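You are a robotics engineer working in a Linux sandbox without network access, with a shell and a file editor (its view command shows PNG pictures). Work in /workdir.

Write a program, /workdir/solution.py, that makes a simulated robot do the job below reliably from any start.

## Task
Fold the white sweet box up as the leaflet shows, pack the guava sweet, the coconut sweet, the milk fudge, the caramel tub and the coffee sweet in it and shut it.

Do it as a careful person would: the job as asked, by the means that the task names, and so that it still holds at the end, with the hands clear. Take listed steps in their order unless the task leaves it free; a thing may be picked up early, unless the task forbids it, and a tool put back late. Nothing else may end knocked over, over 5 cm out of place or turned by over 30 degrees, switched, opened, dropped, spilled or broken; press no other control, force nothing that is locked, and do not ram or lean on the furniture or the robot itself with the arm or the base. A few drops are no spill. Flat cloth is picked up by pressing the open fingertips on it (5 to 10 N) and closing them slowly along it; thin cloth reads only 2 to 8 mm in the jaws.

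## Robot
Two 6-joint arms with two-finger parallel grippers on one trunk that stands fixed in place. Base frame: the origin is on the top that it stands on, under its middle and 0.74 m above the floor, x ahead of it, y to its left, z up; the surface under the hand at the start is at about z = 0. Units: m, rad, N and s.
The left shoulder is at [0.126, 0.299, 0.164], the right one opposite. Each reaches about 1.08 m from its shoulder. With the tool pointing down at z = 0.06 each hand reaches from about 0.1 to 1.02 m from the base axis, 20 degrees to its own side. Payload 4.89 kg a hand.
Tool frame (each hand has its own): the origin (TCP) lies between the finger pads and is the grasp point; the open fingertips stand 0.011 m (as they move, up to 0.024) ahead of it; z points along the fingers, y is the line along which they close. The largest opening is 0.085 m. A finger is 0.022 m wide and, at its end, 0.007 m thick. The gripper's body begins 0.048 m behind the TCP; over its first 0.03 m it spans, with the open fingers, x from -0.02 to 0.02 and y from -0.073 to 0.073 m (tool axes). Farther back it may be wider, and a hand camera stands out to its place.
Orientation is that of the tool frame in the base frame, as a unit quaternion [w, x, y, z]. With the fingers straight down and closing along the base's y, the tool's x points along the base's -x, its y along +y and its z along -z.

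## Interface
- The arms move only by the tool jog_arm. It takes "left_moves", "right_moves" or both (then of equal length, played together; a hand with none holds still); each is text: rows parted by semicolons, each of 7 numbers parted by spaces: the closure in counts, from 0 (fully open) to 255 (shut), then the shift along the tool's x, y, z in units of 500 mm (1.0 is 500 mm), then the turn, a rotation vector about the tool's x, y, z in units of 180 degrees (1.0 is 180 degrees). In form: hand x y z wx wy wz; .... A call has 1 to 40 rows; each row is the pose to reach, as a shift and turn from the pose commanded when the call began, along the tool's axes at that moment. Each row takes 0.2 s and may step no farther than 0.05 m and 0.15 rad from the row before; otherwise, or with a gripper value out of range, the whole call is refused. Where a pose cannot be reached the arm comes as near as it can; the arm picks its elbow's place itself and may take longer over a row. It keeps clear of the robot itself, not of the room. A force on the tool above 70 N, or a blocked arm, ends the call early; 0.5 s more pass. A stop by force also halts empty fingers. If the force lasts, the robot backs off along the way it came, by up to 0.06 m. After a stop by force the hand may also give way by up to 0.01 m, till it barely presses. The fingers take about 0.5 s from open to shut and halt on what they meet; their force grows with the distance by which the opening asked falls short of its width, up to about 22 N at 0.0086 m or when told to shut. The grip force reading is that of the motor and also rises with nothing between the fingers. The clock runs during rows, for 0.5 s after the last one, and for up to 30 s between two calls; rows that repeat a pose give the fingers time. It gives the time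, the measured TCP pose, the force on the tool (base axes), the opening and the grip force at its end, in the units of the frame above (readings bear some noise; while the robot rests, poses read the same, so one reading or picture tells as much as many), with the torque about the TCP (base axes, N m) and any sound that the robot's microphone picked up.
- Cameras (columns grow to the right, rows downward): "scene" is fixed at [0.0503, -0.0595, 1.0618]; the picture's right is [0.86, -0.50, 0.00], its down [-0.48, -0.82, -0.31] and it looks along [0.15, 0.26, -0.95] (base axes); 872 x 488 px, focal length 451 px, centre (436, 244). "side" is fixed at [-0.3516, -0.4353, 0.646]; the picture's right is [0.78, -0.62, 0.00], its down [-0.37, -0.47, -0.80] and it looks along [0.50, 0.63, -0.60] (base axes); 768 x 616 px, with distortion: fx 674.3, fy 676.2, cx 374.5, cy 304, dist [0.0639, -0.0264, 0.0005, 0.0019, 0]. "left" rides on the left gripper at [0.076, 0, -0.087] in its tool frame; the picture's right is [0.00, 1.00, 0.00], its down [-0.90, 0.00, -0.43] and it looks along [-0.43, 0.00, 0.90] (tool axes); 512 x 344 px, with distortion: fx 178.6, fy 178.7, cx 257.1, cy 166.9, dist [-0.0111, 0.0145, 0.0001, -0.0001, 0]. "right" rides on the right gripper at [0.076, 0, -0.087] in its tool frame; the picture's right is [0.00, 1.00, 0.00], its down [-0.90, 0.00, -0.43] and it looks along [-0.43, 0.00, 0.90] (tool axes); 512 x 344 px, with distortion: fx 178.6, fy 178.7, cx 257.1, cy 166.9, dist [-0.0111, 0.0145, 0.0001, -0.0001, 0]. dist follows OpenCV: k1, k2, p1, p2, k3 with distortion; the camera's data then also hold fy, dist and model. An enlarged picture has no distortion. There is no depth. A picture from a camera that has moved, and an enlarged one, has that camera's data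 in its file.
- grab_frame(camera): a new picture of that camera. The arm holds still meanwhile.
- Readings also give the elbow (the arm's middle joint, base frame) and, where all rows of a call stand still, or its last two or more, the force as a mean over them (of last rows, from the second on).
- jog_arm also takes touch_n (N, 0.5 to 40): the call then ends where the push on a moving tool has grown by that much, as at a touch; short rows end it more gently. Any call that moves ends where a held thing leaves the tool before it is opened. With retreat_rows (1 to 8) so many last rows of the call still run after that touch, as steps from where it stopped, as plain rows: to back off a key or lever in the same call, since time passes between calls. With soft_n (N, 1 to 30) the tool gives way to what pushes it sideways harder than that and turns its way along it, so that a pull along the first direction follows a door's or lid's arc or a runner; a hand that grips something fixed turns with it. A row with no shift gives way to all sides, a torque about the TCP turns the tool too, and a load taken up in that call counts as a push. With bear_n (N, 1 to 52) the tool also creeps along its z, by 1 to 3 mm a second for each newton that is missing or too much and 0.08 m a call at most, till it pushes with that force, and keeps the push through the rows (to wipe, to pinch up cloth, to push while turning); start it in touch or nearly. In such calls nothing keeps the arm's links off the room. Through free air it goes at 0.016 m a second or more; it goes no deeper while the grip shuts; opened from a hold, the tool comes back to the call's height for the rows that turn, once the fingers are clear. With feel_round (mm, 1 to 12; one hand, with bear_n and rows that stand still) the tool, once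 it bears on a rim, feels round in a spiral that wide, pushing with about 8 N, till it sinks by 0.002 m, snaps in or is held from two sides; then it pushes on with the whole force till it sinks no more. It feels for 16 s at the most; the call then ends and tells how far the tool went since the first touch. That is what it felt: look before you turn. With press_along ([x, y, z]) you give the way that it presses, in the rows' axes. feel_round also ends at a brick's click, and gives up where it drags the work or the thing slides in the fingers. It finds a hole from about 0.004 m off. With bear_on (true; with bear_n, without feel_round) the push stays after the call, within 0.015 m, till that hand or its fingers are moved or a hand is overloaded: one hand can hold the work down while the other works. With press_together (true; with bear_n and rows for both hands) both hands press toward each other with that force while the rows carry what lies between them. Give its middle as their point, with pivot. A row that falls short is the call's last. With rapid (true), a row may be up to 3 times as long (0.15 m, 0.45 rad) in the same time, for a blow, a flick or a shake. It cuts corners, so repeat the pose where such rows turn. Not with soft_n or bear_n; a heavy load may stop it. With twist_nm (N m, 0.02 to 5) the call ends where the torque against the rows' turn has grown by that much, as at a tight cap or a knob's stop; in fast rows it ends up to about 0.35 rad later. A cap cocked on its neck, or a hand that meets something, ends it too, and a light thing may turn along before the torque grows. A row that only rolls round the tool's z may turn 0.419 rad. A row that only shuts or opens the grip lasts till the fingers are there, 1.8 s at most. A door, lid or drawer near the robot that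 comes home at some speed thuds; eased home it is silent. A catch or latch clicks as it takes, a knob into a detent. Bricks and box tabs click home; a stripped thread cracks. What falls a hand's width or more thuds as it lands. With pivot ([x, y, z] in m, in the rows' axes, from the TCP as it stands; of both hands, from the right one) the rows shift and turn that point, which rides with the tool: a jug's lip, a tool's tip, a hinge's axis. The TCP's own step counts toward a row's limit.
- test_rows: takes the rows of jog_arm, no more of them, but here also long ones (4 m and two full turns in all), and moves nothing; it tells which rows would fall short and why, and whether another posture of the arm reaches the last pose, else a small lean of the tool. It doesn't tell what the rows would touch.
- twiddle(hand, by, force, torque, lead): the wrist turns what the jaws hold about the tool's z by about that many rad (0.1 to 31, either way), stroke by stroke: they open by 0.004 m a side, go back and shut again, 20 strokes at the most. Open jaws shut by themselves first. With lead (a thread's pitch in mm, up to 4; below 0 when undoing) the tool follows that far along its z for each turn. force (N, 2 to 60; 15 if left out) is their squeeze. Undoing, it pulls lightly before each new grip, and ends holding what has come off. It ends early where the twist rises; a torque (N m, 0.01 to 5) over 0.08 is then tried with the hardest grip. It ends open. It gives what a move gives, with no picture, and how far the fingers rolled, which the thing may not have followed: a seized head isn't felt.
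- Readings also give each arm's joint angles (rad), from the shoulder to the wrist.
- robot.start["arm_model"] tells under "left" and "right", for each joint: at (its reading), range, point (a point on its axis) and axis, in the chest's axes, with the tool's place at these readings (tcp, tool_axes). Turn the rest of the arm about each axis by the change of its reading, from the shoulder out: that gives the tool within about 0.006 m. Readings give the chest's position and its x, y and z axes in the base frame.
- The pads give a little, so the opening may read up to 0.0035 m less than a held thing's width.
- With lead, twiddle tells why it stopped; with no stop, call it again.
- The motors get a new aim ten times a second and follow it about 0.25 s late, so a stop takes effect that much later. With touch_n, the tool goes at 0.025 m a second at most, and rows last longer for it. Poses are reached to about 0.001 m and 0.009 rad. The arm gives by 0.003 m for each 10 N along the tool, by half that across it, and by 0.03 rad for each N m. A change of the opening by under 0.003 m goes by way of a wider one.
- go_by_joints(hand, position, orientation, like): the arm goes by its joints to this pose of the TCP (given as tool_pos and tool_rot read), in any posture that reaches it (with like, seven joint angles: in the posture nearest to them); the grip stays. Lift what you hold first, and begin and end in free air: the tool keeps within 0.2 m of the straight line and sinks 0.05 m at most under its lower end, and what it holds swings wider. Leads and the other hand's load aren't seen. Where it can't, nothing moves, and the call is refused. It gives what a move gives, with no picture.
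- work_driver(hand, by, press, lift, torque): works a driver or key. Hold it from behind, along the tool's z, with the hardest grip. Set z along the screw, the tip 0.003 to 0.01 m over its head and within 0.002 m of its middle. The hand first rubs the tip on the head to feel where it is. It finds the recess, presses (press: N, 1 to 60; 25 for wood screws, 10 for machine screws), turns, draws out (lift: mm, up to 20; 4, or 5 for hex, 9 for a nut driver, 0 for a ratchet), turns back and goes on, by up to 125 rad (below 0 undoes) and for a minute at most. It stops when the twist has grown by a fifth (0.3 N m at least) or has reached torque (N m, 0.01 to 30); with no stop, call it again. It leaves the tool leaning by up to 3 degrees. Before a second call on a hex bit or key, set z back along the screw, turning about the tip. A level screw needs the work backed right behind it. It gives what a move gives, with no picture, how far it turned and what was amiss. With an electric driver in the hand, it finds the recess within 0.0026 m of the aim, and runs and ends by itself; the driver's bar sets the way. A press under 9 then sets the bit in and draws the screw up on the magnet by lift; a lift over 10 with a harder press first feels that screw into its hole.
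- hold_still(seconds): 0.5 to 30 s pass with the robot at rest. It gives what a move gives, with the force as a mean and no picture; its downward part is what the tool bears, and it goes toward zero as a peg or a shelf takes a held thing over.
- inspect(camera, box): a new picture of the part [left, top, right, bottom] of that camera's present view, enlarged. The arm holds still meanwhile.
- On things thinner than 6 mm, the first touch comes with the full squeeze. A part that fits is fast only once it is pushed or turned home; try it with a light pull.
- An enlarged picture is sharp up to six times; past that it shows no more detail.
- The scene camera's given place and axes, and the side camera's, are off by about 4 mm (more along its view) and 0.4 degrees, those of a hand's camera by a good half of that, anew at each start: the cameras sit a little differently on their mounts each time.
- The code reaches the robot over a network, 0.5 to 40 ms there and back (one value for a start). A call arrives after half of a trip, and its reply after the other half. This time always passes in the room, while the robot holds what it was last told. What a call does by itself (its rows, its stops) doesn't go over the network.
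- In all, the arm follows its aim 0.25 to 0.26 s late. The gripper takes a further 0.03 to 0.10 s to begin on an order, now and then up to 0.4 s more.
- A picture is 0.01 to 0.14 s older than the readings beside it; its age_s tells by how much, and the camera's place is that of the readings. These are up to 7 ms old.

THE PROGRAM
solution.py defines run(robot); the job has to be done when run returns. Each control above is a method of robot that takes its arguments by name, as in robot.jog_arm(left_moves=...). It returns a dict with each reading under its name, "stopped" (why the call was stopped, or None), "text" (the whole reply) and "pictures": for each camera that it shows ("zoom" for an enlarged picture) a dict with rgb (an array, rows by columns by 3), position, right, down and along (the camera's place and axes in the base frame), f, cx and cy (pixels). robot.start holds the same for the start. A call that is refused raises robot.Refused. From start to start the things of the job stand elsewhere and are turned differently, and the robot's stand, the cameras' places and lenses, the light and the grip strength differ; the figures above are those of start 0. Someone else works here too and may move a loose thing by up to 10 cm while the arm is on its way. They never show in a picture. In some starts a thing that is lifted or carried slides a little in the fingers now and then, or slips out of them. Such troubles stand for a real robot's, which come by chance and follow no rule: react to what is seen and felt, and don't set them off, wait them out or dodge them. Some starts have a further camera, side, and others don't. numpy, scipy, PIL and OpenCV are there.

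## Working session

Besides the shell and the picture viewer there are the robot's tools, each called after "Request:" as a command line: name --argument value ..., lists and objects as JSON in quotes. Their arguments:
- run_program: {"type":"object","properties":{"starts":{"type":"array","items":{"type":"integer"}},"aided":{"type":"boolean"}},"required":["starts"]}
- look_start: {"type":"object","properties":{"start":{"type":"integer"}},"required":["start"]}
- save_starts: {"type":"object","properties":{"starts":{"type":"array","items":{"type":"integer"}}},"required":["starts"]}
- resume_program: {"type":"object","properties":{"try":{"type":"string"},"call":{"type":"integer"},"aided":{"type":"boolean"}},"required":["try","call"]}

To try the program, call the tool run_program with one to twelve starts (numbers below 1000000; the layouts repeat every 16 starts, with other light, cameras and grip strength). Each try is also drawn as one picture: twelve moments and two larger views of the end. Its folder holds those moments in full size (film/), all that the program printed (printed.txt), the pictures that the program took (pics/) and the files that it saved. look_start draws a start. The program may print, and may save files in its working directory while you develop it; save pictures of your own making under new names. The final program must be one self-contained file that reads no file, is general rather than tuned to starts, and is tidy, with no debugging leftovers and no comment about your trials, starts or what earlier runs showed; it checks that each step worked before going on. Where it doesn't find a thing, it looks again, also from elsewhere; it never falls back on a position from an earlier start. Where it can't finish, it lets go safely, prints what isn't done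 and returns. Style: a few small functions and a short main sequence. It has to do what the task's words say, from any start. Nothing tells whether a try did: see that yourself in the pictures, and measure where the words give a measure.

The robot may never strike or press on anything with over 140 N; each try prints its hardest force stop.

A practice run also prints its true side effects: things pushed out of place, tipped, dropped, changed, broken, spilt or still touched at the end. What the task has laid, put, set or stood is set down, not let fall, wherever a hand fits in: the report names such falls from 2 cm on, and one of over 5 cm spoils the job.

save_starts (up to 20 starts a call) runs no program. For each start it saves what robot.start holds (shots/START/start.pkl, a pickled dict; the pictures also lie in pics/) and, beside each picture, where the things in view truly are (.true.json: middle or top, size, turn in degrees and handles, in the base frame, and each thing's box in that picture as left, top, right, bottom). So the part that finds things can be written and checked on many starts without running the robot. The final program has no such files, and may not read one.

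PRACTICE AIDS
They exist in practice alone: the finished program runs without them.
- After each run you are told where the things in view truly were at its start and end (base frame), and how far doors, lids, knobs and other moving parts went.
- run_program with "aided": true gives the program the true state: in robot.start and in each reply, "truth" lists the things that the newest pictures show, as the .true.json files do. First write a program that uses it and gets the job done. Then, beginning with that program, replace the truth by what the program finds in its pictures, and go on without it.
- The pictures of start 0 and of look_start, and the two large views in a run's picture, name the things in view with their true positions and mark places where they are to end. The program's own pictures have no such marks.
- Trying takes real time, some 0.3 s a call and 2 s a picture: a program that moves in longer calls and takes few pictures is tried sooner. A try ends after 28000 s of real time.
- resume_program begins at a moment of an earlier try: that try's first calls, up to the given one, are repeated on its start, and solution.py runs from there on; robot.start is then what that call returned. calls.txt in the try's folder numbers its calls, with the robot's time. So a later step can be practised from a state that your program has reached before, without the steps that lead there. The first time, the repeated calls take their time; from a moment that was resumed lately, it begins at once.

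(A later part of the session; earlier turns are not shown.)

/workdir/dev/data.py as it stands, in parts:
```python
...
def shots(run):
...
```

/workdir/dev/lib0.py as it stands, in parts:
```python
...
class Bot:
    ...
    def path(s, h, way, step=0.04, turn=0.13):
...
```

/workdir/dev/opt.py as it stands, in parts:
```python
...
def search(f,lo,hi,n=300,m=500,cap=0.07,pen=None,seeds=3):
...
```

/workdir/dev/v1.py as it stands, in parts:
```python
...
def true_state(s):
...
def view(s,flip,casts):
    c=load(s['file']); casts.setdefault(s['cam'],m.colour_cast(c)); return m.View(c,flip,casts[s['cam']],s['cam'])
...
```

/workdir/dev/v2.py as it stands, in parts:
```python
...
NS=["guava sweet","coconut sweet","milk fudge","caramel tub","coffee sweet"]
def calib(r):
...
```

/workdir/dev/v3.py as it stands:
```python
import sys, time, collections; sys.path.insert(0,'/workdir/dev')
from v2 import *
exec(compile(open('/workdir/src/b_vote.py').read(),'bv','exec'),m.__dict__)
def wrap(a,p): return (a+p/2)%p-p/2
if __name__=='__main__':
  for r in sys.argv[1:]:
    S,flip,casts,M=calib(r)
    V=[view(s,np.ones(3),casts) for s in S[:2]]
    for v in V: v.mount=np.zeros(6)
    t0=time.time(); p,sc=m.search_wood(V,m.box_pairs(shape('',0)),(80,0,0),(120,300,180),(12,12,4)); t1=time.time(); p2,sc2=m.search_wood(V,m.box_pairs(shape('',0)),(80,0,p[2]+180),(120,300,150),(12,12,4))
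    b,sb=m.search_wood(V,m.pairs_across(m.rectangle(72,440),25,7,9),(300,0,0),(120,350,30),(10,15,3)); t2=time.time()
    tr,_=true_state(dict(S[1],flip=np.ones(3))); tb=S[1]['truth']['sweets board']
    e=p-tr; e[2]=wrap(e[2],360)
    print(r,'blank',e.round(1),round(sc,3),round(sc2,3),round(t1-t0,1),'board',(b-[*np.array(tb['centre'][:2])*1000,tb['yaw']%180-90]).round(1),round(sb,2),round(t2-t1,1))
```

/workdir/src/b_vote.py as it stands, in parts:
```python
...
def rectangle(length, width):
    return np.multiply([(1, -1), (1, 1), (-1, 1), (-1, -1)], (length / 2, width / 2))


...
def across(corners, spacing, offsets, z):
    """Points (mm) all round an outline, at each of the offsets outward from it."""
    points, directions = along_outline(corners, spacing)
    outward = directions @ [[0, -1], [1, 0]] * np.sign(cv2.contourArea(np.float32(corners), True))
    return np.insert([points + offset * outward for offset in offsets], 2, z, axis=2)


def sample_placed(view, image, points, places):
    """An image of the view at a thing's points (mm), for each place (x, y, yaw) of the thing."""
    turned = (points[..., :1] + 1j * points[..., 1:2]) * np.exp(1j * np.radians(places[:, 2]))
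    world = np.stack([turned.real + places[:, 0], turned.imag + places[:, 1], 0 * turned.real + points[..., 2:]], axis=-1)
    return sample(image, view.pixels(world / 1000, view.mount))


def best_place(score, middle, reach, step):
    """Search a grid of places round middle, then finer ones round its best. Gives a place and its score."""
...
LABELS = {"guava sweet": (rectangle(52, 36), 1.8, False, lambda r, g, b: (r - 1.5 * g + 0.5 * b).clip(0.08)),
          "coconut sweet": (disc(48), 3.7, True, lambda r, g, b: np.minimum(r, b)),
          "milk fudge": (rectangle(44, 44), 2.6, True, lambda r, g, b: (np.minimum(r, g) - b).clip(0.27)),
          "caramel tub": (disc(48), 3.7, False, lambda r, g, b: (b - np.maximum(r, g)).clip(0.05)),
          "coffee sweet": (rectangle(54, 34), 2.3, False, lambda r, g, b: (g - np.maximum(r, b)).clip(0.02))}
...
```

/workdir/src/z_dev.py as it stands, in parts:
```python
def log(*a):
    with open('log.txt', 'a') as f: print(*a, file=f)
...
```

```bash
cd /workdir && cat > /tmp/s5.py <<'E'
import sys; sys.path.insert(0,'/workdir/dev')
from v3 import *
D=[]
for r in [f.split('/')[-1] for f in sorted(glob.glob('/workdir/runs/054_*'))]:
    S,flip,casts,M=calib(r)
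    for s in S:
        for n in NS:
            if s['tag'] in (n+' 38',n+' 100','above '+n) or s['tag'] in('packed '+n,):
                v=view(s,flip,casts); v.mount=M[v.hand]; t=s['truth'][n]; c=np.array(t['centre'])*flip*1000
                k=s['tag'].replace(n,'').strip()
                if k=='above' and c[2]<40 or k=='packed' and c[0]>200: continue
                D.append((n,k,v,c,t['yaw']*flip[1]))
def trial(names,inset=None,edge=((-6,4,0.1),),zoff=8,w=(2.2,1.8),ls=0.08,lw=1):
  for N in names:
    out=[]
    for kind in ('100','38','above','packed'):
        E=[]
        for n,k,v,c,yaw in D:
            if n!=N or k!=kind: continue
            corners,ins,dark,colour=m.LABELS[n]; ins=inset or ins; top=c[2]+8.7
            strength=colour(v.red,v.green,v.blue); light=v.green*(1 if dark else -1)
            eds=[(m.across(corners,10,e[:2],top-zoff),e[2]) for e in edge]; line=m.across(corners,5,(-ins-w[0],-ins,-ins+w[1]),top)
            def score(P):
                a,b,d=m.sample_placed(v,light,line,P); r=lw*np.nan_to_num(np.tanh((np.minimum(a,d)-b).clip(0)/ls)).mean(0)
                for e,sc in eds:
                    i,o=m.sample_placed(v,strength,e,P); r=r+np.nan_to_num(np.tanh((i-o)/sc)).mean(0)/len(eds)
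                return r
            p,sc=m.best_place(score,(c[0]+4,c[1]-2,0),*(((24,24,90),(6,6,18)) if len(corners)==4 else ((24,24,0),(3,3,1))))
            e=p-[c[0]-0.7,c[1]+0.6,yaw]; e[2]=0 if len(corners)>4 else wrap(e[2],90); E.append((*e,sc))
        E=np.array(E); out.append(f'{kind}: {np.hypot(E[:,0],E[:,1]).mean():.1f}/{np.hypot(E[:,0],E[:,1]).max():.1f} {np.abs(E[:,2]).max():.0f}° s{E[:,3].min():.2f}')
    print('  ',N[:4],' | '.join(out))
F=['milk fudge']
for kw in (dict(inset=2.6),dict(inset=2.6,w=(2,1.3)),dict(inset=2.6,edge=((-6,4,.1),(-2,2,.4))),dict(inset=3.0,w=(2,1.5),edge=((-6,4,.1),(-2,2,.4))),dict(edge=((-6,4,.1),(-2,2,.4)),lw=0),dict(edge=((-4,4,.5),),lw=0),dict(inset=2.6,w=(2,1.5),edge=((-5,4,.3),))):
    print(kw); trial(F,**kw)
for kw in (dict(),dict(edge=((-6,4,.1),(-2,2,.4))),dict(zoff=0)):
    print(kw); trial(NS,**kw)
E
python3 /tmp/s5.py
```

```text
{'inset': 2.6}
   milk 100: 5.3/8.1 2° s1.36 | 38: 2.6/4.6 2° s1.39 | above: 1.4/2.2 1° s1.66 | packed: 2.6/9.5 4° s0.60
{'inset': 2.6, 'w': (2, 1.3)}
   milk 100: 4.6/6.8 2° s1.31 | 38: 1.9/4.6 1° s1.31 | above: 1.3/2.1 1° s1.68 | packed: 2.7/9.0 4° s0.58
{'inset': 2.6, 'edge': ((-6, 4, 0.1), (-2, 2, 0.4))}
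   milk 100: 4.0/6.0 2° s1.14 | 38: 3.8/6.0 2° s1.26 | above: 1.4/2.2 1° s1.52 | packed: 2.5/8.2 4° s0.42
{'inset': 3.0, 'w': (2, 1.5), 'edge': ((-6, 4, 0.1), (-2, 2, 0.4))}
   milk 100: 2.3/5.3 1° s1.23 | 38: 3.4/5.3 1° s1.40 | above: 1.4/4.0 2° s1.46 | packed: 2.2/6.2 4° s0.38
{'edge': ((-6, 4, 0.1), (-2, 2, 0.4)), 'lw': 0}
   milk 100: 2.2/3.9 1° s0.92 | 38: 3.7/5.9 1° s0.91 | above: 4.0/6.0 2° s0.89 | packed: 3.9/6.2 6° s0.36
{'edge': ((-4, 4, 0.5),), 'lw': 0}
   milk 100: 2.3/3.3 2° s0.87 | 38: 2.7/3.8 1° s0.83 | above: 3.2/4.2 1° s0.86 | packed: 4.2/5.8 2° s0.26
{'inset': 2.6, 'w': (2, 1.5), 'edge': ((-5, 4, 0.3),)}
   milk 100: 4.3/5.9 2° s1.22 | 38: 3.0/5.3 2° s1.32 | above: 1.4/2.1 1° s1.61 | packed: 2.4/7.6 8° s0.39
{}
   guav 100: 1.1/1.6 1° s1.72 | 38: 1.0/2.0 1° s1.70 | above: 1.8/2.5 2° s1.36 | packed: 1.5/2.6 2° s1.06
   coco 100: 1.2/1.7 0° s1.61 | 38: 1.3/2.0 0° s1.96 | above: 4.0/23.7 0° s1.02 | packed: 2.0/8.4 0° s0.97
   milk 100: 5.3/8.1 2° s1.36 | 38: 2.6/4.6 2° s1.39 | above: 1.4/2.2 1° s1.66 | packed: 2.6/9.5 4° s0.60
   cara 100: 1.5/2.3 0° s1.88 | 38: 1.7/2.3 0° s1.83 | above: 1.4/2.4 0° s1.70 | packed: 1.4/2.0 0° s0.62
   coff 100: 1.0/2.1 1° s1.53 | 38: 1.3/3.4 1° s1.77 | above: 1.3/2.2 2° s1.45 | packed: 1.2/2.3 0° s0.97
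{'edge': ((-6, 4, 0.1), (-2, 2, 0.4))}
   guav 100: 1.1/1.6 1° s1.50 | 38: 1.0/2.0 1° s1.55 | above: 1.9/2.6 2° s1.21 | packed: 1.5/2.6 2° s0.78
   coco 100: 1.1/1.5 0° s1.41 | 38: 1.1/1.6 0° s1.69 | above: 1.3/2.6 0° s0.83 | packed: 2.0/8.7 0° s0.70
   milk 100: 4.0/6.0 2° s1.14 | 38: 3.8/6.0 2° s1.26 | above: 1.4/2.2 1° s1.52 | packed: 2.5/8.2 4° s0.42
   cara 100: 1.3/1.9 0° s1.61 | 38: 1.7/2.3 0° s1.54 | above: 1.5/2.7 0° s1.36 | packed: 1.5/2.0 0° s0.47
   coff 100: 1.2/2.8 1° s1.41 | 38: 1.4/3.4 1° s1.46 | above: 1.3/2.2 2° s1.11 | packed: 1.1/2.3 0° s0.75
{'zoff': 0}
   guav 100: 1.1/1.6 1° s1.73 | 38: 1.0/2.0 1° s1.73 | above: 1.7/2.5 2° s1.35 | packed: 1.8/4.0 2° s1.02
   coco 100: 1.2/1.7 0° s1.61 | 38: 1.3/1.9 0° s1.96 | above: 9.0/24.4 0° s0.99 | packed: 1.1/2.0 0° s1.01
   milk 100: 5.2/8.1 2° s1.30 | 38: 2.7/5.4 2° s1.34 | above: 1.4/2.2 1° s1.66 | packed: 6.5/16.5 12° s0.76
   cara 100: 1.3/1.9 0° s1.94 | 38: 1.5/2.3 0° s1.90 | above: 1.4/2.3 0° s1.67 | packed: 1.5/2.1 0° s0.59
   coff 100: 1.2/2.8 1° s1.75 | 38: 1.6/3.4 1° s1.79 | above: 2.0/6.1 1° s1.51 | packed: 1.7/4.7 10° s0.78
```

```bash
cd /workdir && python3 - <<'E'
s=open('/tmp/s5.py').read()
s=s[:s.index("F=['milk")].replace("lw=1):","lw=1,LN=None):").replace("line=m.across(corners,5,(-ins-w[0],-ins,-ins+w[1]),top)","line=m.across(LN,5,(-w[0],0,w[1]),top)")
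s+="""
for L in ((41,38),(40,38),(40,37),(39,37),(39.5,36)):
  for w in ((2,2),(1.5,1.5)):
    print(L,w,end=''); trial(['milk fudge'],LN=m.rectangle(*L),w=w,edge=((-6,4,.1),(-2,2,.4)))
for L in ((48.4,32.6),(48.4,31.6),(47.4,32.6),(49.4,32.6)):
    print(L,end=''); trial(['guava sweet'],LN=m.rectangle(*L),w=(1.7,1.7),edge=((-6,4,.1),(-2,2,.4)))
for L in ((49.2,29.4),(50.2,29.4),(50.2,30.4),(49.2,28.4)):
    print(L,end=''); trial(['coffee sweet'],LN=m.rectangle(*L),w=(1.7,1.7),edge=((-6,4,.1),(-2,2,.4)))
"""
open('/tmp/s6.py','w').write(s)
E
python3 /tmp/s6.py
```

```text
(41, 38) (2, 2)   milk 100: 2.5/4.6 2° s1.23 | 38: 2.0/4.0 1° s1.41 | above: 1.8/6.0 2° s1.55 | packed: 2.2/8.1 2° s0.47
(41, 38) (1.5, 1.5)   milk 100: 1.9/4.6 1° s1.28 | 38: 1.5/2.1 1° s1.46 | above: 1.6/2.7 2° s1.35 | packed: 2.2/7.7 2° s0.44
(40, 38) (2, 2)   milk 100: 2.6/5.3 1° s1.22 | 38: 2.1/4.6 1° s1.40 | above: 1.3/2.1 2° s1.66 | packed: 2.2/7.7 2° s0.44
(40, 38) (1.5, 1.5)   milk 100: 2.2/5.3 1° s1.29 | 38: 1.3/2.1 1° s1.45 | above: 1.2/2.1 2° s1.35 | packed: 2.1/7.7 2° s0.41
(40, 37) (2, 2)   milk 100: 2.8/5.3 1° s1.32 | 38: 2.2/4.6 1° s1.51 | above: 1.3/2.1 1° s1.54 | packed: 2.4/9.0 2° s0.44
(40, 37) (1.5, 1.5)   milk 100: 2.0/5.3 1° s1.24 | 38: 1.6/4.0 1° s1.42 | above: 1.4/2.1 2° s1.47 | packed: 2.2/7.7 2° s0.40
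(39, 37) (2, 2)   milk 100: 1.9/4.6 1° s1.28 | 38: 2.5/4.6 1° s1.52 | above: 1.3/2.1 1° s1.55 | packed: 2.4/9.5 4° s0.44
(39, 37) (1.5, 1.5)   milk 100: 2.1/5.9 2° s1.23 | 38: 1.3/2.8 1° s1.46 | above: 1.4/2.1 1° s1.49 | packed: 2.4/8.6 4° s0.39
(39.5, 36) (2, 2)   milk 100: 3.3/5.3 1° s1.15 | 38: 2.8/5.3 1° s1.31 | above: 1.5/2.5 2° s1.47 | packed: 2.6/8.6 2° s0.44
(39.5, 36) (1.5, 1.5)   milk 100: 2.2/5.3 1° s1.14 | 38: 1.7/4.6 1° s1.27 | above: 1.2/2.5 2° s1.44 | packed: 2.4/7.7 2° s0.40
(48.4, 32.6)   guav 100: 1.1/2.2 2° s1.37 | 38: 1.1/2.0 1° s1.46 | above: 1.6/2.5 2° s1.23 | packed: 1.6/2.6 2° s0.73
(48.4, 31.6)   guav 100: 1.1/2.2 1° s1.44 | 38: 1.1/2.0 1° s1.65 | above: 1.5/2.0 2° s1.27 | packed: 1.3/2.0 2° s0.73
(47.4, 32.6)   guav 100: 1.1/2.2 2° s1.42 | 38: 1.0/1.6 2° s1.62 | above: 1.5/2.3 2° s1.27 | packed: 1.4/2.6 2° s0.80
(49.4, 32.6)   guav 100: 1.4/2.8 2° s1.33 | 38: 1.1/2.2 2° s1.36 | above: 1.7/2.9 0° s1.21 | packed: 1.7/2.7 0° s0.75
(49.2, 29.4)   coff 100: 1.2/2.7 1° s1.44 | 38: 1.2/2.7 1° s1.65 | above: 1.3/2.8 2° s1.21 | packed: 1.1/2.3 0° s0.68
(50.2, 29.4)   coff 100: 1.2/2.7 1° s1.30 | 38: 1.1/2.7 1° s1.47 | above: 1.2/2.2 1° s1.19 | packed: 1.4/2.9 0° s0.66
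(50.2, 30.4)   coff 100: 1.3/2.2 2° s1.13 | 38: 1.4/3.0 2° s1.20 | above: 1.5/2.1 2° s1.13 | packed: 1.5/2.8 2° s0.60
(49.2, 28.4)   coff 100: 1.2/2.7 1° s1.55 | 38: 1.2/2.7 1° s1.64 | above: 1.3/2.2 2° s1.12 | packed: 1.2/2.0 2° s0.69
```

```bash
cd /workdir && python3 - <<'E'
import sys,glob,json
import numpy as np
N=["guava sweet","coconut sweet","milk fudge","caramel tub","coffee sweet"]
for f in sorted(glob.glob('/workdir/runs/0[345]*/states.txt')):
    S=[json.loads(l) for l in open(f)]; held=None; out=[]
    for s in S:
        if 'right_tool_pos' not in s: continue
        T={t['name']:t for t in s.get('truth') or []}
        for h in ('left','right'):
            p=np.array(s[h+'_tool_pos']); w=s[h+'_grip_width']*1000
            for n in N:
                if n in T:
                    c=np.array(T[n]['centre'])
                    if np.linalg.norm((c-p)[:2])<0.03 and s[h+'_gripper_force']>8 and c[2]>0.04:
                        from scipy.spatial.transform import Rotation as R
                        A=R.from_quat(np.roll(s[h+'_tool_rot'],-1)).as_matrix(); l=(c-p)@A*1000
                        out.append(f"{n[:4]} {l.round().astype(int).tolist()} t{T[n].get('tilt')}")
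    if out: print(f.split('/')[-2], '; '.join(dict.fromkeys(out))[:260].replace(', ',','))
E
grep -E "coco|above|down" runs/040_start12/log.txt | cut -c1-100 | head; grep -E "coco|above|down" runs/039_start12/log.txt | cut -c1-100 | head -8
```

```text
034_start12 guav [1,0,21] t0; coff [0,0,18] t1; coco [-1,0,16] t1; milk [1,0,15] t1; cara [-1,0,13] t0
036_start12 guav [-1,0,24] t0; coff [0,0,19] t0; coco [0,0,17] t0; milk [0,-1,20] t0; cara [-1,0,14] t0
039_start12 guav [2,0,19] t0; coff [3,0,18] t1; milk [1,0,16] t0; cara [-2,0,14] t0
041_start12 guav [2,-1,19] t0; coff [3,0,18] t0; coco [2,0,17] t0; milk [2,0,15] t0; cara [-1,0,13] t0
042_start13 guav [0,0,18] t0; coco [1,0,17] t0; milk [2,0,16] t0; cara [0,0,14] t0; coff [2,0,19] t1
043_start15 guav [1,0,18] t1; coco [1,0,17] t0; milk [-1,0,22] t0
046_start6 guav [0,0,19] t0; coco [1,0,17] t1; milk [-1,0,16] t0; cara [1,0,12] t0; coff [0,0,20] t1
048_start10 guav [1,0,18] t0; coco [1,0,19] t0; milk [0,0,16] t0; cara [0,0,12] t0; coff [1,0,20] t0
048_start3 guav [1,0,20] t0; coco [1,1,17] t0; milk [2,0,15] t1; cara [0,0,12] t0; coff [2,0,21] t0
048_start9 guav [2,0,20] t1; coco [0,0,17] t0; milk [1,0,16] t0; cara [1,0,13] t1; coff [1,0,19] t0
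054_start0 guav [2,0,20] t0; coco [0,0,17] t0; milk [2,0,17] t0; cara [-1,0,12] t0; coff [1,0,20] t0
054_start1 guav [0,0,17] t0; coco [-1,0,17] t1; milk [-2,0,15] t0; cara [0,0,13] t0; coff [3,0,20] t0
054_start11 guav [0,0,18] t0; coco [0,0,18] t0; milk [-1,0,15] t0; cara [0,0,12] t0; coff [3,1,19] t0
054_start14 guav [-1,0,21] t1; coco [0,0,17] t0; milk [-1,0,17] t0; cara [-1,0,12] t0; coff [0,0,19] t0
054_start2 guav [-1,0,18] t0; coco [0,0,16] t0; milk [1,0,16] t1; cara [0,0,13] t0; coff [0,0,18] t0
054_start4 guav [1,0,19] t0; coco [1,0,17] t0; milk [0,-1,16] t0
054_start5 guav [1,0,18] t0; coco [-1,0,16] t0; milk [1,0,17] t0; cara [1,0,13] t0; coff [0,0,20] t0
054_start7 guav [1,0,20] t1; milk [1,0,15] t0; cara [1,0,14] t0; coff [-1,0,20] t0
054_start8 guav [2,0,19] t0; coco [1,0,17] t0; milk [1,0,16] t0; cara [1,1,12] t1; coff [1,0,19] t0
[304.9] above r: p=[0.1301 0.2174 0.1206] F=[ 0.4 -0.4  0.5] w=0.0362 gf=38.4  || BOX [101, 195, 2] 
[306.7] down r: p=[0.1278 0.217  0.0328] F=[-0.5  0.6 -0.4] w=0.0362 gf=38.2  || BOX [101, 195, 2] 9
[315.7] above r: p=[0.1287 0.1574 0.1199] F=[-0.4 -0.5 -0.6] w=0.034 gf=38.9  || BOX [104, 195, 2] 9
[317.5] down r: p=[0.1293 0.1609 0.0322] F=[ 0.1  1.4 -0.8] w=0.034 gf=39.1  || BOX [104, 195, 2] 90
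[322.7] grip coconut sweet r: p=[0.2979 0.1986 0.0383] F=[-0.1 -0.5 -0.2] w=0.0475 gf=39.0  || BOX [
[324.9] above r: p=[0.1349 0.2303 0.1185] F=[-0.7  0.   0. ] w=0.0 gf=29.6 STOP row 9 (right hand): 
[326.9] down r: p=[0.0723 0.2393 0.0311] F=[-0.6  0.3 -0.4] w=0.0 gf=29.8  || BOX [104, 195, 2] 90 t
[335.4] above r: p=[0.0726 0.1877 0.1148] F=[0.5 0.  0.3] w=0.0441 gf=38.7  || BOX [104, 195, 2] 90 
```

```bash
cd /workdir && head -12 runs/040_start12/log.txt | cut -c1-110; python3 - <<'E'
import json,numpy as np
for r in ('039_start12','040_start12','054_start7'):
  last=None
  for s in map(json.loads,open(f'/workdir/runs/{r}/states.txt')):
    T={t['name']:t for t in s.get('truth') or []}
    if 'coconut sweet' in T and 'time' in s:
        t=T['coconut sweet']; k=(tuple(t['centre']),t.get('tilt'))
        if k!=last: print(r,s['time'],k,np.round(s['right_tool_pos'],3),s['right_grip_width'],(s.get('stopped') or '')[:150])
        last=k
E
grep -n "!" runs/054_start7/log.txt | tail -3; cat runs/054_start7/printed.txt; ls runs/054_start7
```

```text
[350.3] fence r: p=[0.2085 0.1703 0.0463] F=[-0.3  0.1  0. ] w=0.0 gf=31.3  || BOX [104, 197, 2] 91 t0; wt=87;
[354.1] behind l: p=[-0.1112  0.1707  0.1076] F=[0.  0.2 0.3] w=0.0 gf=31.1  || BOX [104, 197, 2] 91 t0; wt=87
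[357.8] s(90, 37) l: p=[0.0539 0.17   0.138 ] F=[-0.5  0.5  0.8] w=0.0 gf=31.9  || BOX [105, 197, 2] 91 t0; wt
[360.1] s(90, 47) l: p=[0.0634 0.1705 0.1248] F=[-0.6 -1.   2.2] w=0.0 gf=31.1  || BOX [115, 198, 2] 93 t0; l=
[361.5] s(90, 66) l: p=[0.0726 0.1712 0.0996] F=[ 0.6 -0.2  1.9] w=0.0 gf=31.1  || BOX [115, 198, 2] 93 t0; l=
[363.2] on lid r: p=[0.1904 0.1728 0.1063] F=[-0.6  2.1  0.4] w=0.0829 gf=0.6  || BOX [115, 198, 2] 93 t0; lf=
[365.6] back fence l: p=[-0.0059  0.1709  0.0459] F=[0.2 0.  0.1] w=0.0 gf=31.5  || BOX [115, 198, 2] 93 t0; l
[367.2] v(22, 60, 55, 15) r: p=[0.1789 0.1729 0.1181] F=[ 1.2 -2.2  4.8] w=0.0624 gf=22.0  || BOX [114, 199, 2
     L [-0.1  0.4  0.1]
[368.4] v(22, 60, 55) r: p=[0.1724 0.1736 0.1226] F=[-0.1 -2.5  8.6] w=0.0609 gf=32.5  || BOX [115, 200, 2] 93
     L [ 0.3 -0.4 -0.1]
[369.5] v(22, 72, 50) r: p=[0.1717 0.1729 0.1203] F=[-0.8  1.5  8.8] w=0.058 gf=32.4  || BOX [115, 200, 2] 93 
039_start12 276.6 ((0.299, 0.207, 0.018), 0) [0.11  0.148 0.045] 0.0098 
039_start12 322.7 ((0.298, 0.205, 0.02), 0) [0.298 0.199 0.038] 0.0475 
039_start12 324.9 ((0.308, 0.203, 0.018), 0) [0.135 0.23  0.118] 0.0 stopped in row 9 (right hand): the held thing left the tool; the commanded pose is now the measured one
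040_start12 350.3 ((0.031, 0.254, 0.027), 90) [0.208 0.17  0.046] 0.0 
040_start12 357.8 ((0.033, 0.254, 0.027), 90) [0.209 0.17  0.046] 0.0 
040_start12 359.0 ((0.041, 0.253, 0.027), 90) [0.265 0.168 0.129] 0.0605 
040_start12 367.2 ((0.04, 0.253, 0.027), 89) [0.179 0.173 0.118] 0.0624 
040_start12 368.4 ((0.04, 0.254, 0.027), 89) [0.172 0.174 0.123] 0.0609 
040_start12 370.7 ((0.041, 0.253, 0.027), 89) [0.172 0.172 0.115] 0.0538 
040_start12 371.8 ((0.04, 0.253, 0.027), 89) [0.172 0.172 0.112] 0.0507 
040_start12 375.3 ((0.039, 0.253, 0.027), 89) [0.178 0.172 0.092] 0.0474 
040_start12 378.9 ((0.029, 0.252, 0.027), 88) [0.164 0.172 0.077] 0.0828 
040_start12 379.9 ((0.028, 0.253, 0.027), 89) [0.165 0.173 0.067] 0.0828 
040_start12 380.8 ((0.027, 0.253, 0.027), 89) [0.165 0.173 0.06 ] 0.0826 
040_start12 381.8 ((0.027, 0.252, 0.027), 89) [0.166 0.173 0.057] 0.0826 
054_start7 2.2 ((0.258, 0.262, 0.018), 0) [ 0.308 -0.199  0.275] 0.0 
054_start7 421.7 ((0.257, 0.262, 0.018), 0) [0.257 0.254 0.035] 0.0475 
054_start7 423.7 ((0.271, 0.259, 0.018), 0) [0.124 0.244 0.098] 0.0002 stopped in row 8 (right hand): the held thing left the tool; the commanded pose is now the measured one
054_start7 434.6 ((0.272, 0.26, 0.018), 0) [0.255 0.169 0.035] 0.0438 
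62:   [239.4] ! heard: click, click
86:   [347.2] ! stopped in row 17 (left hand): the held thing left the tool; the commanded pose is now the measured one
101:   [423.7] ! stopped in row 8 (right hand): the held thing left the tool; the commanded pose is now the measured one
Traceback (most recent call last):
  File "solution.py", line 720, in run
    try: job(arms)
         ~~~^^^^^^
  File "solution.py", line 717, in job
    lower_lid(arms, box); tuck_flap(arms, box); arms.wait(3); see(arms, 'shut', R, box, ABOVE); say(arms, 'end', R)
                                                                                                ~~~^^^^^^^^^^^^^^^^
  File "solution.py", line 610, in say
    log(f"[{L['time']:.1f}] {tag} {h[0]}: p={np.round(arms.pose(h)[0]*1000).astype(int).tolist()} F={np.round(arms.force(h),1).tolist()} w={arms.gap(h):.1f} || {truth_line(L, arms.flip[1] < 0)}".replace(', ', ','))
            ~^^^^^^^^
KeyError: 'time'
calls.txt
film
film.png
log.txt
pics
printed.txt
solution.py
states.txt
```

```bash
cd /workdir && python3 - <<'E'
import sys; sys.path.insert(0,'/workdir/dev')
from v1 import *
import re
tags=['pinned','wall1','carried','wall1 pinned','ear3','turned','turned pinned','front','moved','held','flap','open','shut']
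print(tags)
for r in sorted(glob.glob('/workdir/runs/054_*')):
    r=r.split('/')[-1]; S=shots(r); e=float(re.search(r'edge (0\.\d+)',open(f'/workdir/runs/{r}/log.txt').read())[1])
    print(r[9:],'ax %.0f bx %.0f px %.0f'%tuple(1000*np.array([min(0.03,e-0.178),min(0.03,e-0.218),min(0.078,e-0.112)])),*[','.join(str(int(v)) for v in true_state([s for s in S if s['tag']==t][-1])[0].round()) for t in tags if any(s['tag']==t for s in S)])
S=[json.loads(l) for l in open('/workdir/runs/054_start2/states.txt')]
for s in S:
    if 80<s.get('time',0)<87: print(s['time'],s['right_tool_pos'],s['left_tool_pos'],[t['centre'] for t in s['truth'] if t['name']=='milk fudge'])
E
cat runs/054_start4/log.txt | cut -c1-150 | sed -n 1,200p | awk 'NR%1==0' | cut -c1-75 | paste - - | head -70
```

```text
['pinned', 'wall1', 'carried', 'wall1 pinned', 'ear3', 'turned', 'turned pinned', 'front', 'moved', 'held', 'flap', 'open', 'shut']
0 ax 30 bx 30 px 78 32,182,-8 33,183,-9 30,172,-360 31,172,-360 30,172,-360 30,205,-90 31,204,-90 33,203,-90 30,206,-92 30,206,-92 29,204,-92 79,194,-90 80,193,-90
1 ax 30 bx 30 px 78 37,190,-1 39,191,-2 29,174,0 31,173,0 31,174,-360 29,206,-90 31,205,-90 33,205,-90 31,205,-92 31,206,-92 29,208,-92 76,194,-90 83,193,-90
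11 ax 30 bx 2 px 78 30,172,-19 31,172,-19 30,174,-360 31,174,-360 30,174,-360 2,207,-90 4,205,-90 4,204,-91 29,205,-92 29,205,-92 26,207,-92 79,196,-90 83,196,-90
14 ax 30 bx -2 px 78 30,197,0 31,198,-1 31,177,0 31,176,0 31,177,1 -2,205,-90 -1,205,-90 0,204,-90 30,206,-92 30,206,-92 26,208,-92 79,194,-90 88,194,-90
2 ax 30 bx -6 px 78 10,177,-19 10,177,-20 29,172,0 29,172,0 30,172,-360 -5,206,-90 -3,205,-90 -2,204,-90 31,206,-92 31,206,-92 30,207,-91 80,196,-90 84,196,-90
4 ax 30 bx 5 px 78 20,186,-3 21,186,-3 31,174,0 31,174,0 31,174,-360 3,206,-90 4,205,-90 5,205,-90 30,205,-92 30,205,-92 28,207,-92 77,194,-90
5 ax 30 bx 17 px 78 29,180,-12 29,182,-13 29,172,0 29,172,0 31,171,-360 18,205,-90 19,204,-90 20,203,-90 31,206,-92 31,207,-92 29,209,-93 78,194,-90 84,193,-89
7 ax 30 bx -6 px 78 13,188,-358 13,189,-358 31,174,0 31,174,0 32,174,-359 -9,206,-90 -7,205,-90 -6,204,-90 30,203,-92 30,204,-92 29,209,-93 78,195,-90 82,194,-90
8 ax 30 bx 0 px 78 30,186,-3 30,187,-4 30,173,-360 30,173,-360 31,172,-358 0,205,-90 1,204,-90 3,204,-90 30,205,-92 30,205,-92 28,207,-92 78,194,-90 86,193,-90
81.2 [0.2178, 0.1298, 0.1529] [-0.0154, 0.1839, 0.0282] [[0.254, 0.166, 0.018]]
82.3 [0.1714, 0.1884, 0.1642] [-0.0153, 0.1838, 0.0282] [[0.254, 0.166, 0.018]]
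85.5 [0.1803, 0.1267, 0.0242] [-0.0151, 0.1836, 0.0282] [[0.248, 0.195, 0.018]]
edge 0.22286828982388418	[28.1] pin r: p=[58,156,29] F=[2.2,-6.6,23.7] w=0.3 || BOX [20,185,2] -3 t0
   edge -0.5 r -2.9 f 11.6 z -0.3	[37.6] first l: p=[-113,216,51] F=[-10.0,3.2,0.2] w=0.0 || BOX [21,187,2] -
[41.2] second l: p=[-97,215,64] F=[-12.5,4.9,12.6] w=0.0 || BOX [21,187,1] 	[43.6] over l: p=[-38,211,39] F=[-15.7,8.3,25.3] w=0.0 || BOX [23,187,1] -3
[52.0] set l: p=[-89,215,101] F=[0.2,-0.4,-0.2] w=0.0 || BOX [23,187,2] -3 	[60.0] pinch side wall l: p=[-76,170,49] F=[-0.1,-1.0,1.4] w=3.0 || BOX [22
[61.3] carried l: p=[-62,152,49] F=[-0.6,1.2,4.3] w=3.0 || BOX [31,174,2] 0	[63.0] released l: p=[-73,154,109] F=[0.5,0.0,0.2] w=44.0 || BOX [31,174,2]
[68.5] pin l: p=[-13,185,28] F=[-5.9,7.0,28.0] w=0.0 || BOX [31,174,2] 0 t0	   edge 0.4 r -1.5 f 8.4 z -0.3
[76.7] first r: p=[164,129,49] F=[0.3,-0.4,0.2] w=0.3 || BOX [31,173,2] 0 t	[80.3] second r: p=[152,129,62] F=[11.4,-3.7,8.8] w=0.3 || BOX [31,173,1] 0
[82.8] over r: p=[89,131,38] F=[9.5,-3.0,20.9] w=0.3 || BOX [31,173,1] 0 t0	[91.2] set r: p=[140,129,98] F=[1.0,0.4,-0.6] w=0.3 || BOX [31,173,2] 0 t0;
[95.5] leant r: p=[133,119,98] F=[0.3,-1.6,-0.3] w=31.6 || BOX [32,172,2] 0	[97.2] beside r: p=[189,70,34] F=[-0.1,0.3,-0.3] w=7.8 || BOX [32,172,2] 0 
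[101.3] swept r: p=[122,120,32] F=[-0.7,-0.8,0.2] w=52.5 || BOX [32,172,2] 	[103.2] pinched r: p=[121,120,35] F=[0.4,-0.6,-0.3] w=8.3 || BOX [32,172,2]
[105.1] opened r: p=[91,119,28] F=[0.8,-0.9,0.7] w=70.2 || BOX [32,172,2] 0	[107.0] ear r: p=[106,114,90] F=[-0.3,0.3,-0.5] w=70.2 || BOX [32,172,2] 0 
[117.1] pin r: p=[90,197,28] F=[4.9,-7.3,20.7] w=0.3 || BOX [32,174,2] 0 t0	[121.9] leant l: p=[-69,124,100] F=[0.7,0.7,-0.1] w=31.6 || BOX [31,175,2] 
[123.8] beside l: p=[-127,74,37] F=[-0.2,0.3,-0.2] w=7.9 || BOX [31,175,2] 	[128.0] swept l: p=[-60,123,33] F=[-0.1,-0.4,-1.2] w=52.6 || BOX [31,175,2]
[130.1] pinched l: p=[-59,125,36] F=[0.2,0.0,2.1] w=7.7 || BOX [31,175,2] 0	[132.0] opened l: p=[-28,124,29] F=[0.1,-0.2,0.0] w=70.1 || BOX [31,175,2] 
[133.9] ear l: p=[-42,118,93] F=[-0.3,0.0,-0.7] w=70.1 || BOX [31,175,2] 0 	[139.1] leant l: p=[-70,223,99] F=[0.0,-0.1,-0.9] w=32.6 || BOX [30,175,2] 
[141.0] beside l: p=[-129,272,35] F=[1.0,-0.2,-0.4] w=8.3 || BOX [30,175,2]	[145.2] swept l: p=[-60,223,33] F=[-0.5,0.5,0.3] w=52.2 || BOX [31,174,2] 0
[147.3] pinched l: p=[-59,222,36] F=[0.8,-0.2,0.5] w=8.8 || BOX [31,174,2] 	[149.2] opened l: p=[-30,224,29] F=[-0.2,-1.0,0.1] w=70.9 || BOX [31,174,2]
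[151.1] ear l: p=[-44,230,94] F=[-0.2,0.1,0.5] w=70.9 || BOX [31,174,2] 0 t	[161.0] pinch side wall r: p=[124,213,48] F=[-0.2,-0.8,-0.1] w=2.8 || BOX [
[165.3] carried r: p=[42,112,48] F=[-0.9,0.4,-1.2] w=2.8 || BOX [2,205,2] -	[167.1] released r: p=[43,100,109] F=[0.0,0.4,0.0] w=43.8 || BOX [3,206,2] 
[175.3] pin l: p=[-76,216,23] F=[-10.6,3.2,27.5] w=0.0 || BOX [3,205,1] -90	[181.7] leant r: p=[62,104,97] F=[0.1,0.1,0.0] w=31.9 || BOX [5,205,1] -90 
[183.4] beside r: p=[111,49,35] F=[0.6,-0.4,-0.4] w=8.4 || BOX [5,205,1] -9	[187.5] swept r: p=[60,113,32] F=[-0.6,1.0,0.3] w=52.7 || BOX [5,205,1] -90
[189.7] pinched r: p=[62,115,36] F=[1.0,-0.2,0.0] w=8.4 || BOX [5,204,1] -9	[191.6] opened r: p=[60,145,29] F=[0.6,-0.3,0.2] w=69.8 || BOX [5,204,1] -9
[193.5] ear r: p=[65,131,93] F=[-0.4,-0.3,0.2] w=69.8 || BOX [5,204,1] -90 	   edge -0.7 r -3.8 f 7.7 z -0.3
[205.9] rolled r: p=[195,204,29] F=[10.6,-2.5,1.0] w=0.1 || BOX [5,204,1] -	[208.1] up16 r: p=[188,204,57] F=[9.4,-2.6,1.7] w=0.1 || BOX [5,204,1] -90 
[210.4] up30 r: p=[170,204,83] F=[4.7,-2.5,1.2] w=0.1 || BOX [5,204,1] -90 	[212.7] up48 r: p=[144,204,103] F=[2.7,-1.2,1.4] w=0.1 || BOX [5,204,1] -90
[215.1] up66 r: p=[114,204,115] F=[3.1,-0.9,2.3] w=0.1 || BOX [5,204,1] -90	[217.6] up r: p=[66,193,100] F=[2.0,-0.1,2.2] w=0.1 || BOX [5,204,1] -90 t0
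[221.1] at68.7 r: p=[82,193,88] F=[1.0,-1.7,3.8] w=48.3 || BOX [5,204,1] -9	[222.4] at56 r: p=[78,192,75] F=[-0.6,1.3,3.6] w=48.3 || BOX [5,204,1] -90 
[223.5] at43.4 r: p=[76,192,66] F=[-1.0,-0.6,3.2] w=42.8 || BOX [5,204,1] -	[224.6] at32 r: p=[76,192,57] F=[-0.6,1.5,5.2] w=34.8 || BOX [5,204,1] -90 
[225.8] at22 r: p=[76,192,48] F=[-1.6,-0.9,4.5] w=31.1 || BOX [5,204,1] -90	[226.9] at13 r: p=[76,192,38] F=[-2.0,0.8,3.8] w=31.1 || BOX [5,204,1] -90 
[228.9] at6 r: p=[78,192,29] F=[-2.4,-0.5,1.1] w=27.6 || BOX [5,204,1] -90 	[230.2] squeeze r: p=[85,192,31] F=[8.8,-0.8,4.4] w=9.2 || BOX [5,204,1] -9
[232.3] open r: p=[86,189,98] F=[-0.4,0.2,0.8] w=29.7 || BOX [5,204,1] -90 	   [234.9] ! heard: click, click
[234.9] rim52 r: p=[84,204,77] F=[0.9,-1.5,3.5] w=0.1 || BOX [5,204,1] -90 	[236.1] rim49 r: p=[84,204,76] F=[-0.1,-4.3,9.9] w=0.1 || BOX [5,204,1] -90
[237.2] rim46 r: p=[84,204,76] F=[-0.4,-5.2,17.0] w=0.1 || BOX [5,204,1] -9	[238.3] rim43 r: p=[84,204,76] F=[-2.0,-6.3,21.2] w=0.1 || BOX [5,204,1] -9
[246.7] pinch front wall r: p=[84,158,44] F=[0.5,0.2,-0.1] w=9.3 || BOX [4,	[248.0] carried r: p=[109,156,44] F=[-0.5,0.2,0.3] w=9.3 || BOX [29,205,2] 
[255.9] pin r: p=[52,196,28] F=[3.5,-10.9,38.5] w=0.2 || BOX [30,205,1] -92	[263.8] pinch lid flap l: p=[-302,218,2] F=[1.9,0.6,-0.3] w=2.6 || BOX [30,
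[268.5] lid up l: p=[-33,208,241] F=[-1.9,-0.5,-2.8] w=2.6 || BOX [29,206,1	[275.9] free l: p=[-242,216,220] F=[0.8,0.8,0.0] w=85.2 || BOX [29,206,1] -
[283.8] pinch lid wing l: p=[-175,342,142] F=[-0.3,0.2,0.2] w=2.9 || BOX [2	[287.9] rolled l: p=[-155,272,161] F=[-0.5,-0.2,-0.2] w=3.3 || BOX [29,207,
[291.8] free l: p=[-191,316,250] F=[-0.3,-0.7,-0.4] w=30.2 || BOX [29,207,1	[295.9] beside l: p=[-189,345,130] F=[-0.3,-0.6,0.1] w=32.6 || BOX [29,207,
[299.9] swept l: p=[-174,291,145] F=[-0.5,3.3,0.9] w=18.2 || BOX [28,207,1]	[301.4] pinched l: p=[-180,290,140] F=[0.8,-2.3,0.5] w=7.3 || BOX [28,207,1
[313.6] creased l: p=[-253,226,231] F=[-0.3,0.2,-0.2] w=60.2 || BOX [28,207	[319.1] pinch lid wing l: p=[-186,88,141] F=[-0.2,0.8,0.4] w=3.0 || BOX [28
[323.2] rolled l: p=[-161,154,161] F=[-2.3,-1.7,2.1] w=3.3 || BOX [28,207,1	[327.0] free l: p=[-201,115,249] F=[-0.4,0.2,-0.5] w=30.1 || BOX [28,207,1]
[331.1] beside l: p=[-197,85,129] F=[-0.7,0.7,0.2] w=32.6 || BOX [28,208,1]	[335.5] swept l: p=[-180,138,146] F=[-0.5,-2.3,0.3] w=16.3 || BOX [28,208,1
[337.1] pinched l: p=[-187,139,140] F=[-0.1,0.1,0.9] w=6.9 || BOX [28,208,1	[349.2] creased l: p=[-253,228,230] F=[0.4,-0.3,1.0] w=59.8 || BOX [28,208,
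[355.5] pinch lid flap l: p=[-248,179,154] F=[3.8,0.7,-0.1] w=3.0 || BOX [2	[359.9] bent l: p=[-206,176,141] F=[-3.5,2.4,2.0] w=3.0 || BOX [28,208,1] -
[365.9] free l: p=[-196,176,231] F=[-0.3,-0.3,0.6] w=40.0 || BOX [28,208,1]	[376.1] pinch front wall r: p=[107,157,43] F=[0.4,-0.6,0.4] w=9.3 || BOX [2
[378.0] carried r: p=[158,147,45] F=[0.1,-0.3,0.4] w=9.3 || BOX [77,195,2] 	[390.3] pinch guava sweet r: p=[272,338,38] F=[-0.6,-0.1,-0.1] w=36.0 || BO
[392.6] above r: p=[106,214,99] F=[0.0,-0.1,-0.2] w=36.0 || BOX [77,194,2] 	[394.2] down r: p=[106,216,35] F=[-0.8,-0.6,-0.3] w=36.0 || BOX [77,194,2] 
[402.4] pinch coconut sweet r: p=[269,249,36] F=[-0.1,0.2,-0.4] w=47.9 || B	[404.8] above r: p=[47,239,100] F=[0.3,-0.1,-1.3] w=47.9 || BOX [77,194,2] 
[406.3] down r: p=[47,240,34] F=[0.3,0.1,-0.8] w=47.9 || BOX [77,194,2] -90	[414.6] pinch milk fudge r: p=[262,164,36] F=[-0.2,0.1,-0.4] w=44.4 || BOX 
[416.9] above r: p=[44,190,99] F=[-0.4,-0.1,-0.6] w=44.4 || BOX [77,194,2] 	[418.5] down r: p=[46,190,33] F=[-0.5,1.5,-1.1] w=44.4 || BOX [77,194,2] -9
   [425.9] ! stopped in row 4 (right hand): the force on the tool passed it	FAILED stopped in row 4 (right hand): the force on the tool passed its limi
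[425.9] end r: p=[260,77,30] F=[0.2,0.4,1.9] w=49.6 || BOX [77,194,2] -90 t	[425.9] end l: p=[-303,200,272] F=[0.5,-0.7,-0.7] w=0.0 || BOX [77,194,2] -
```

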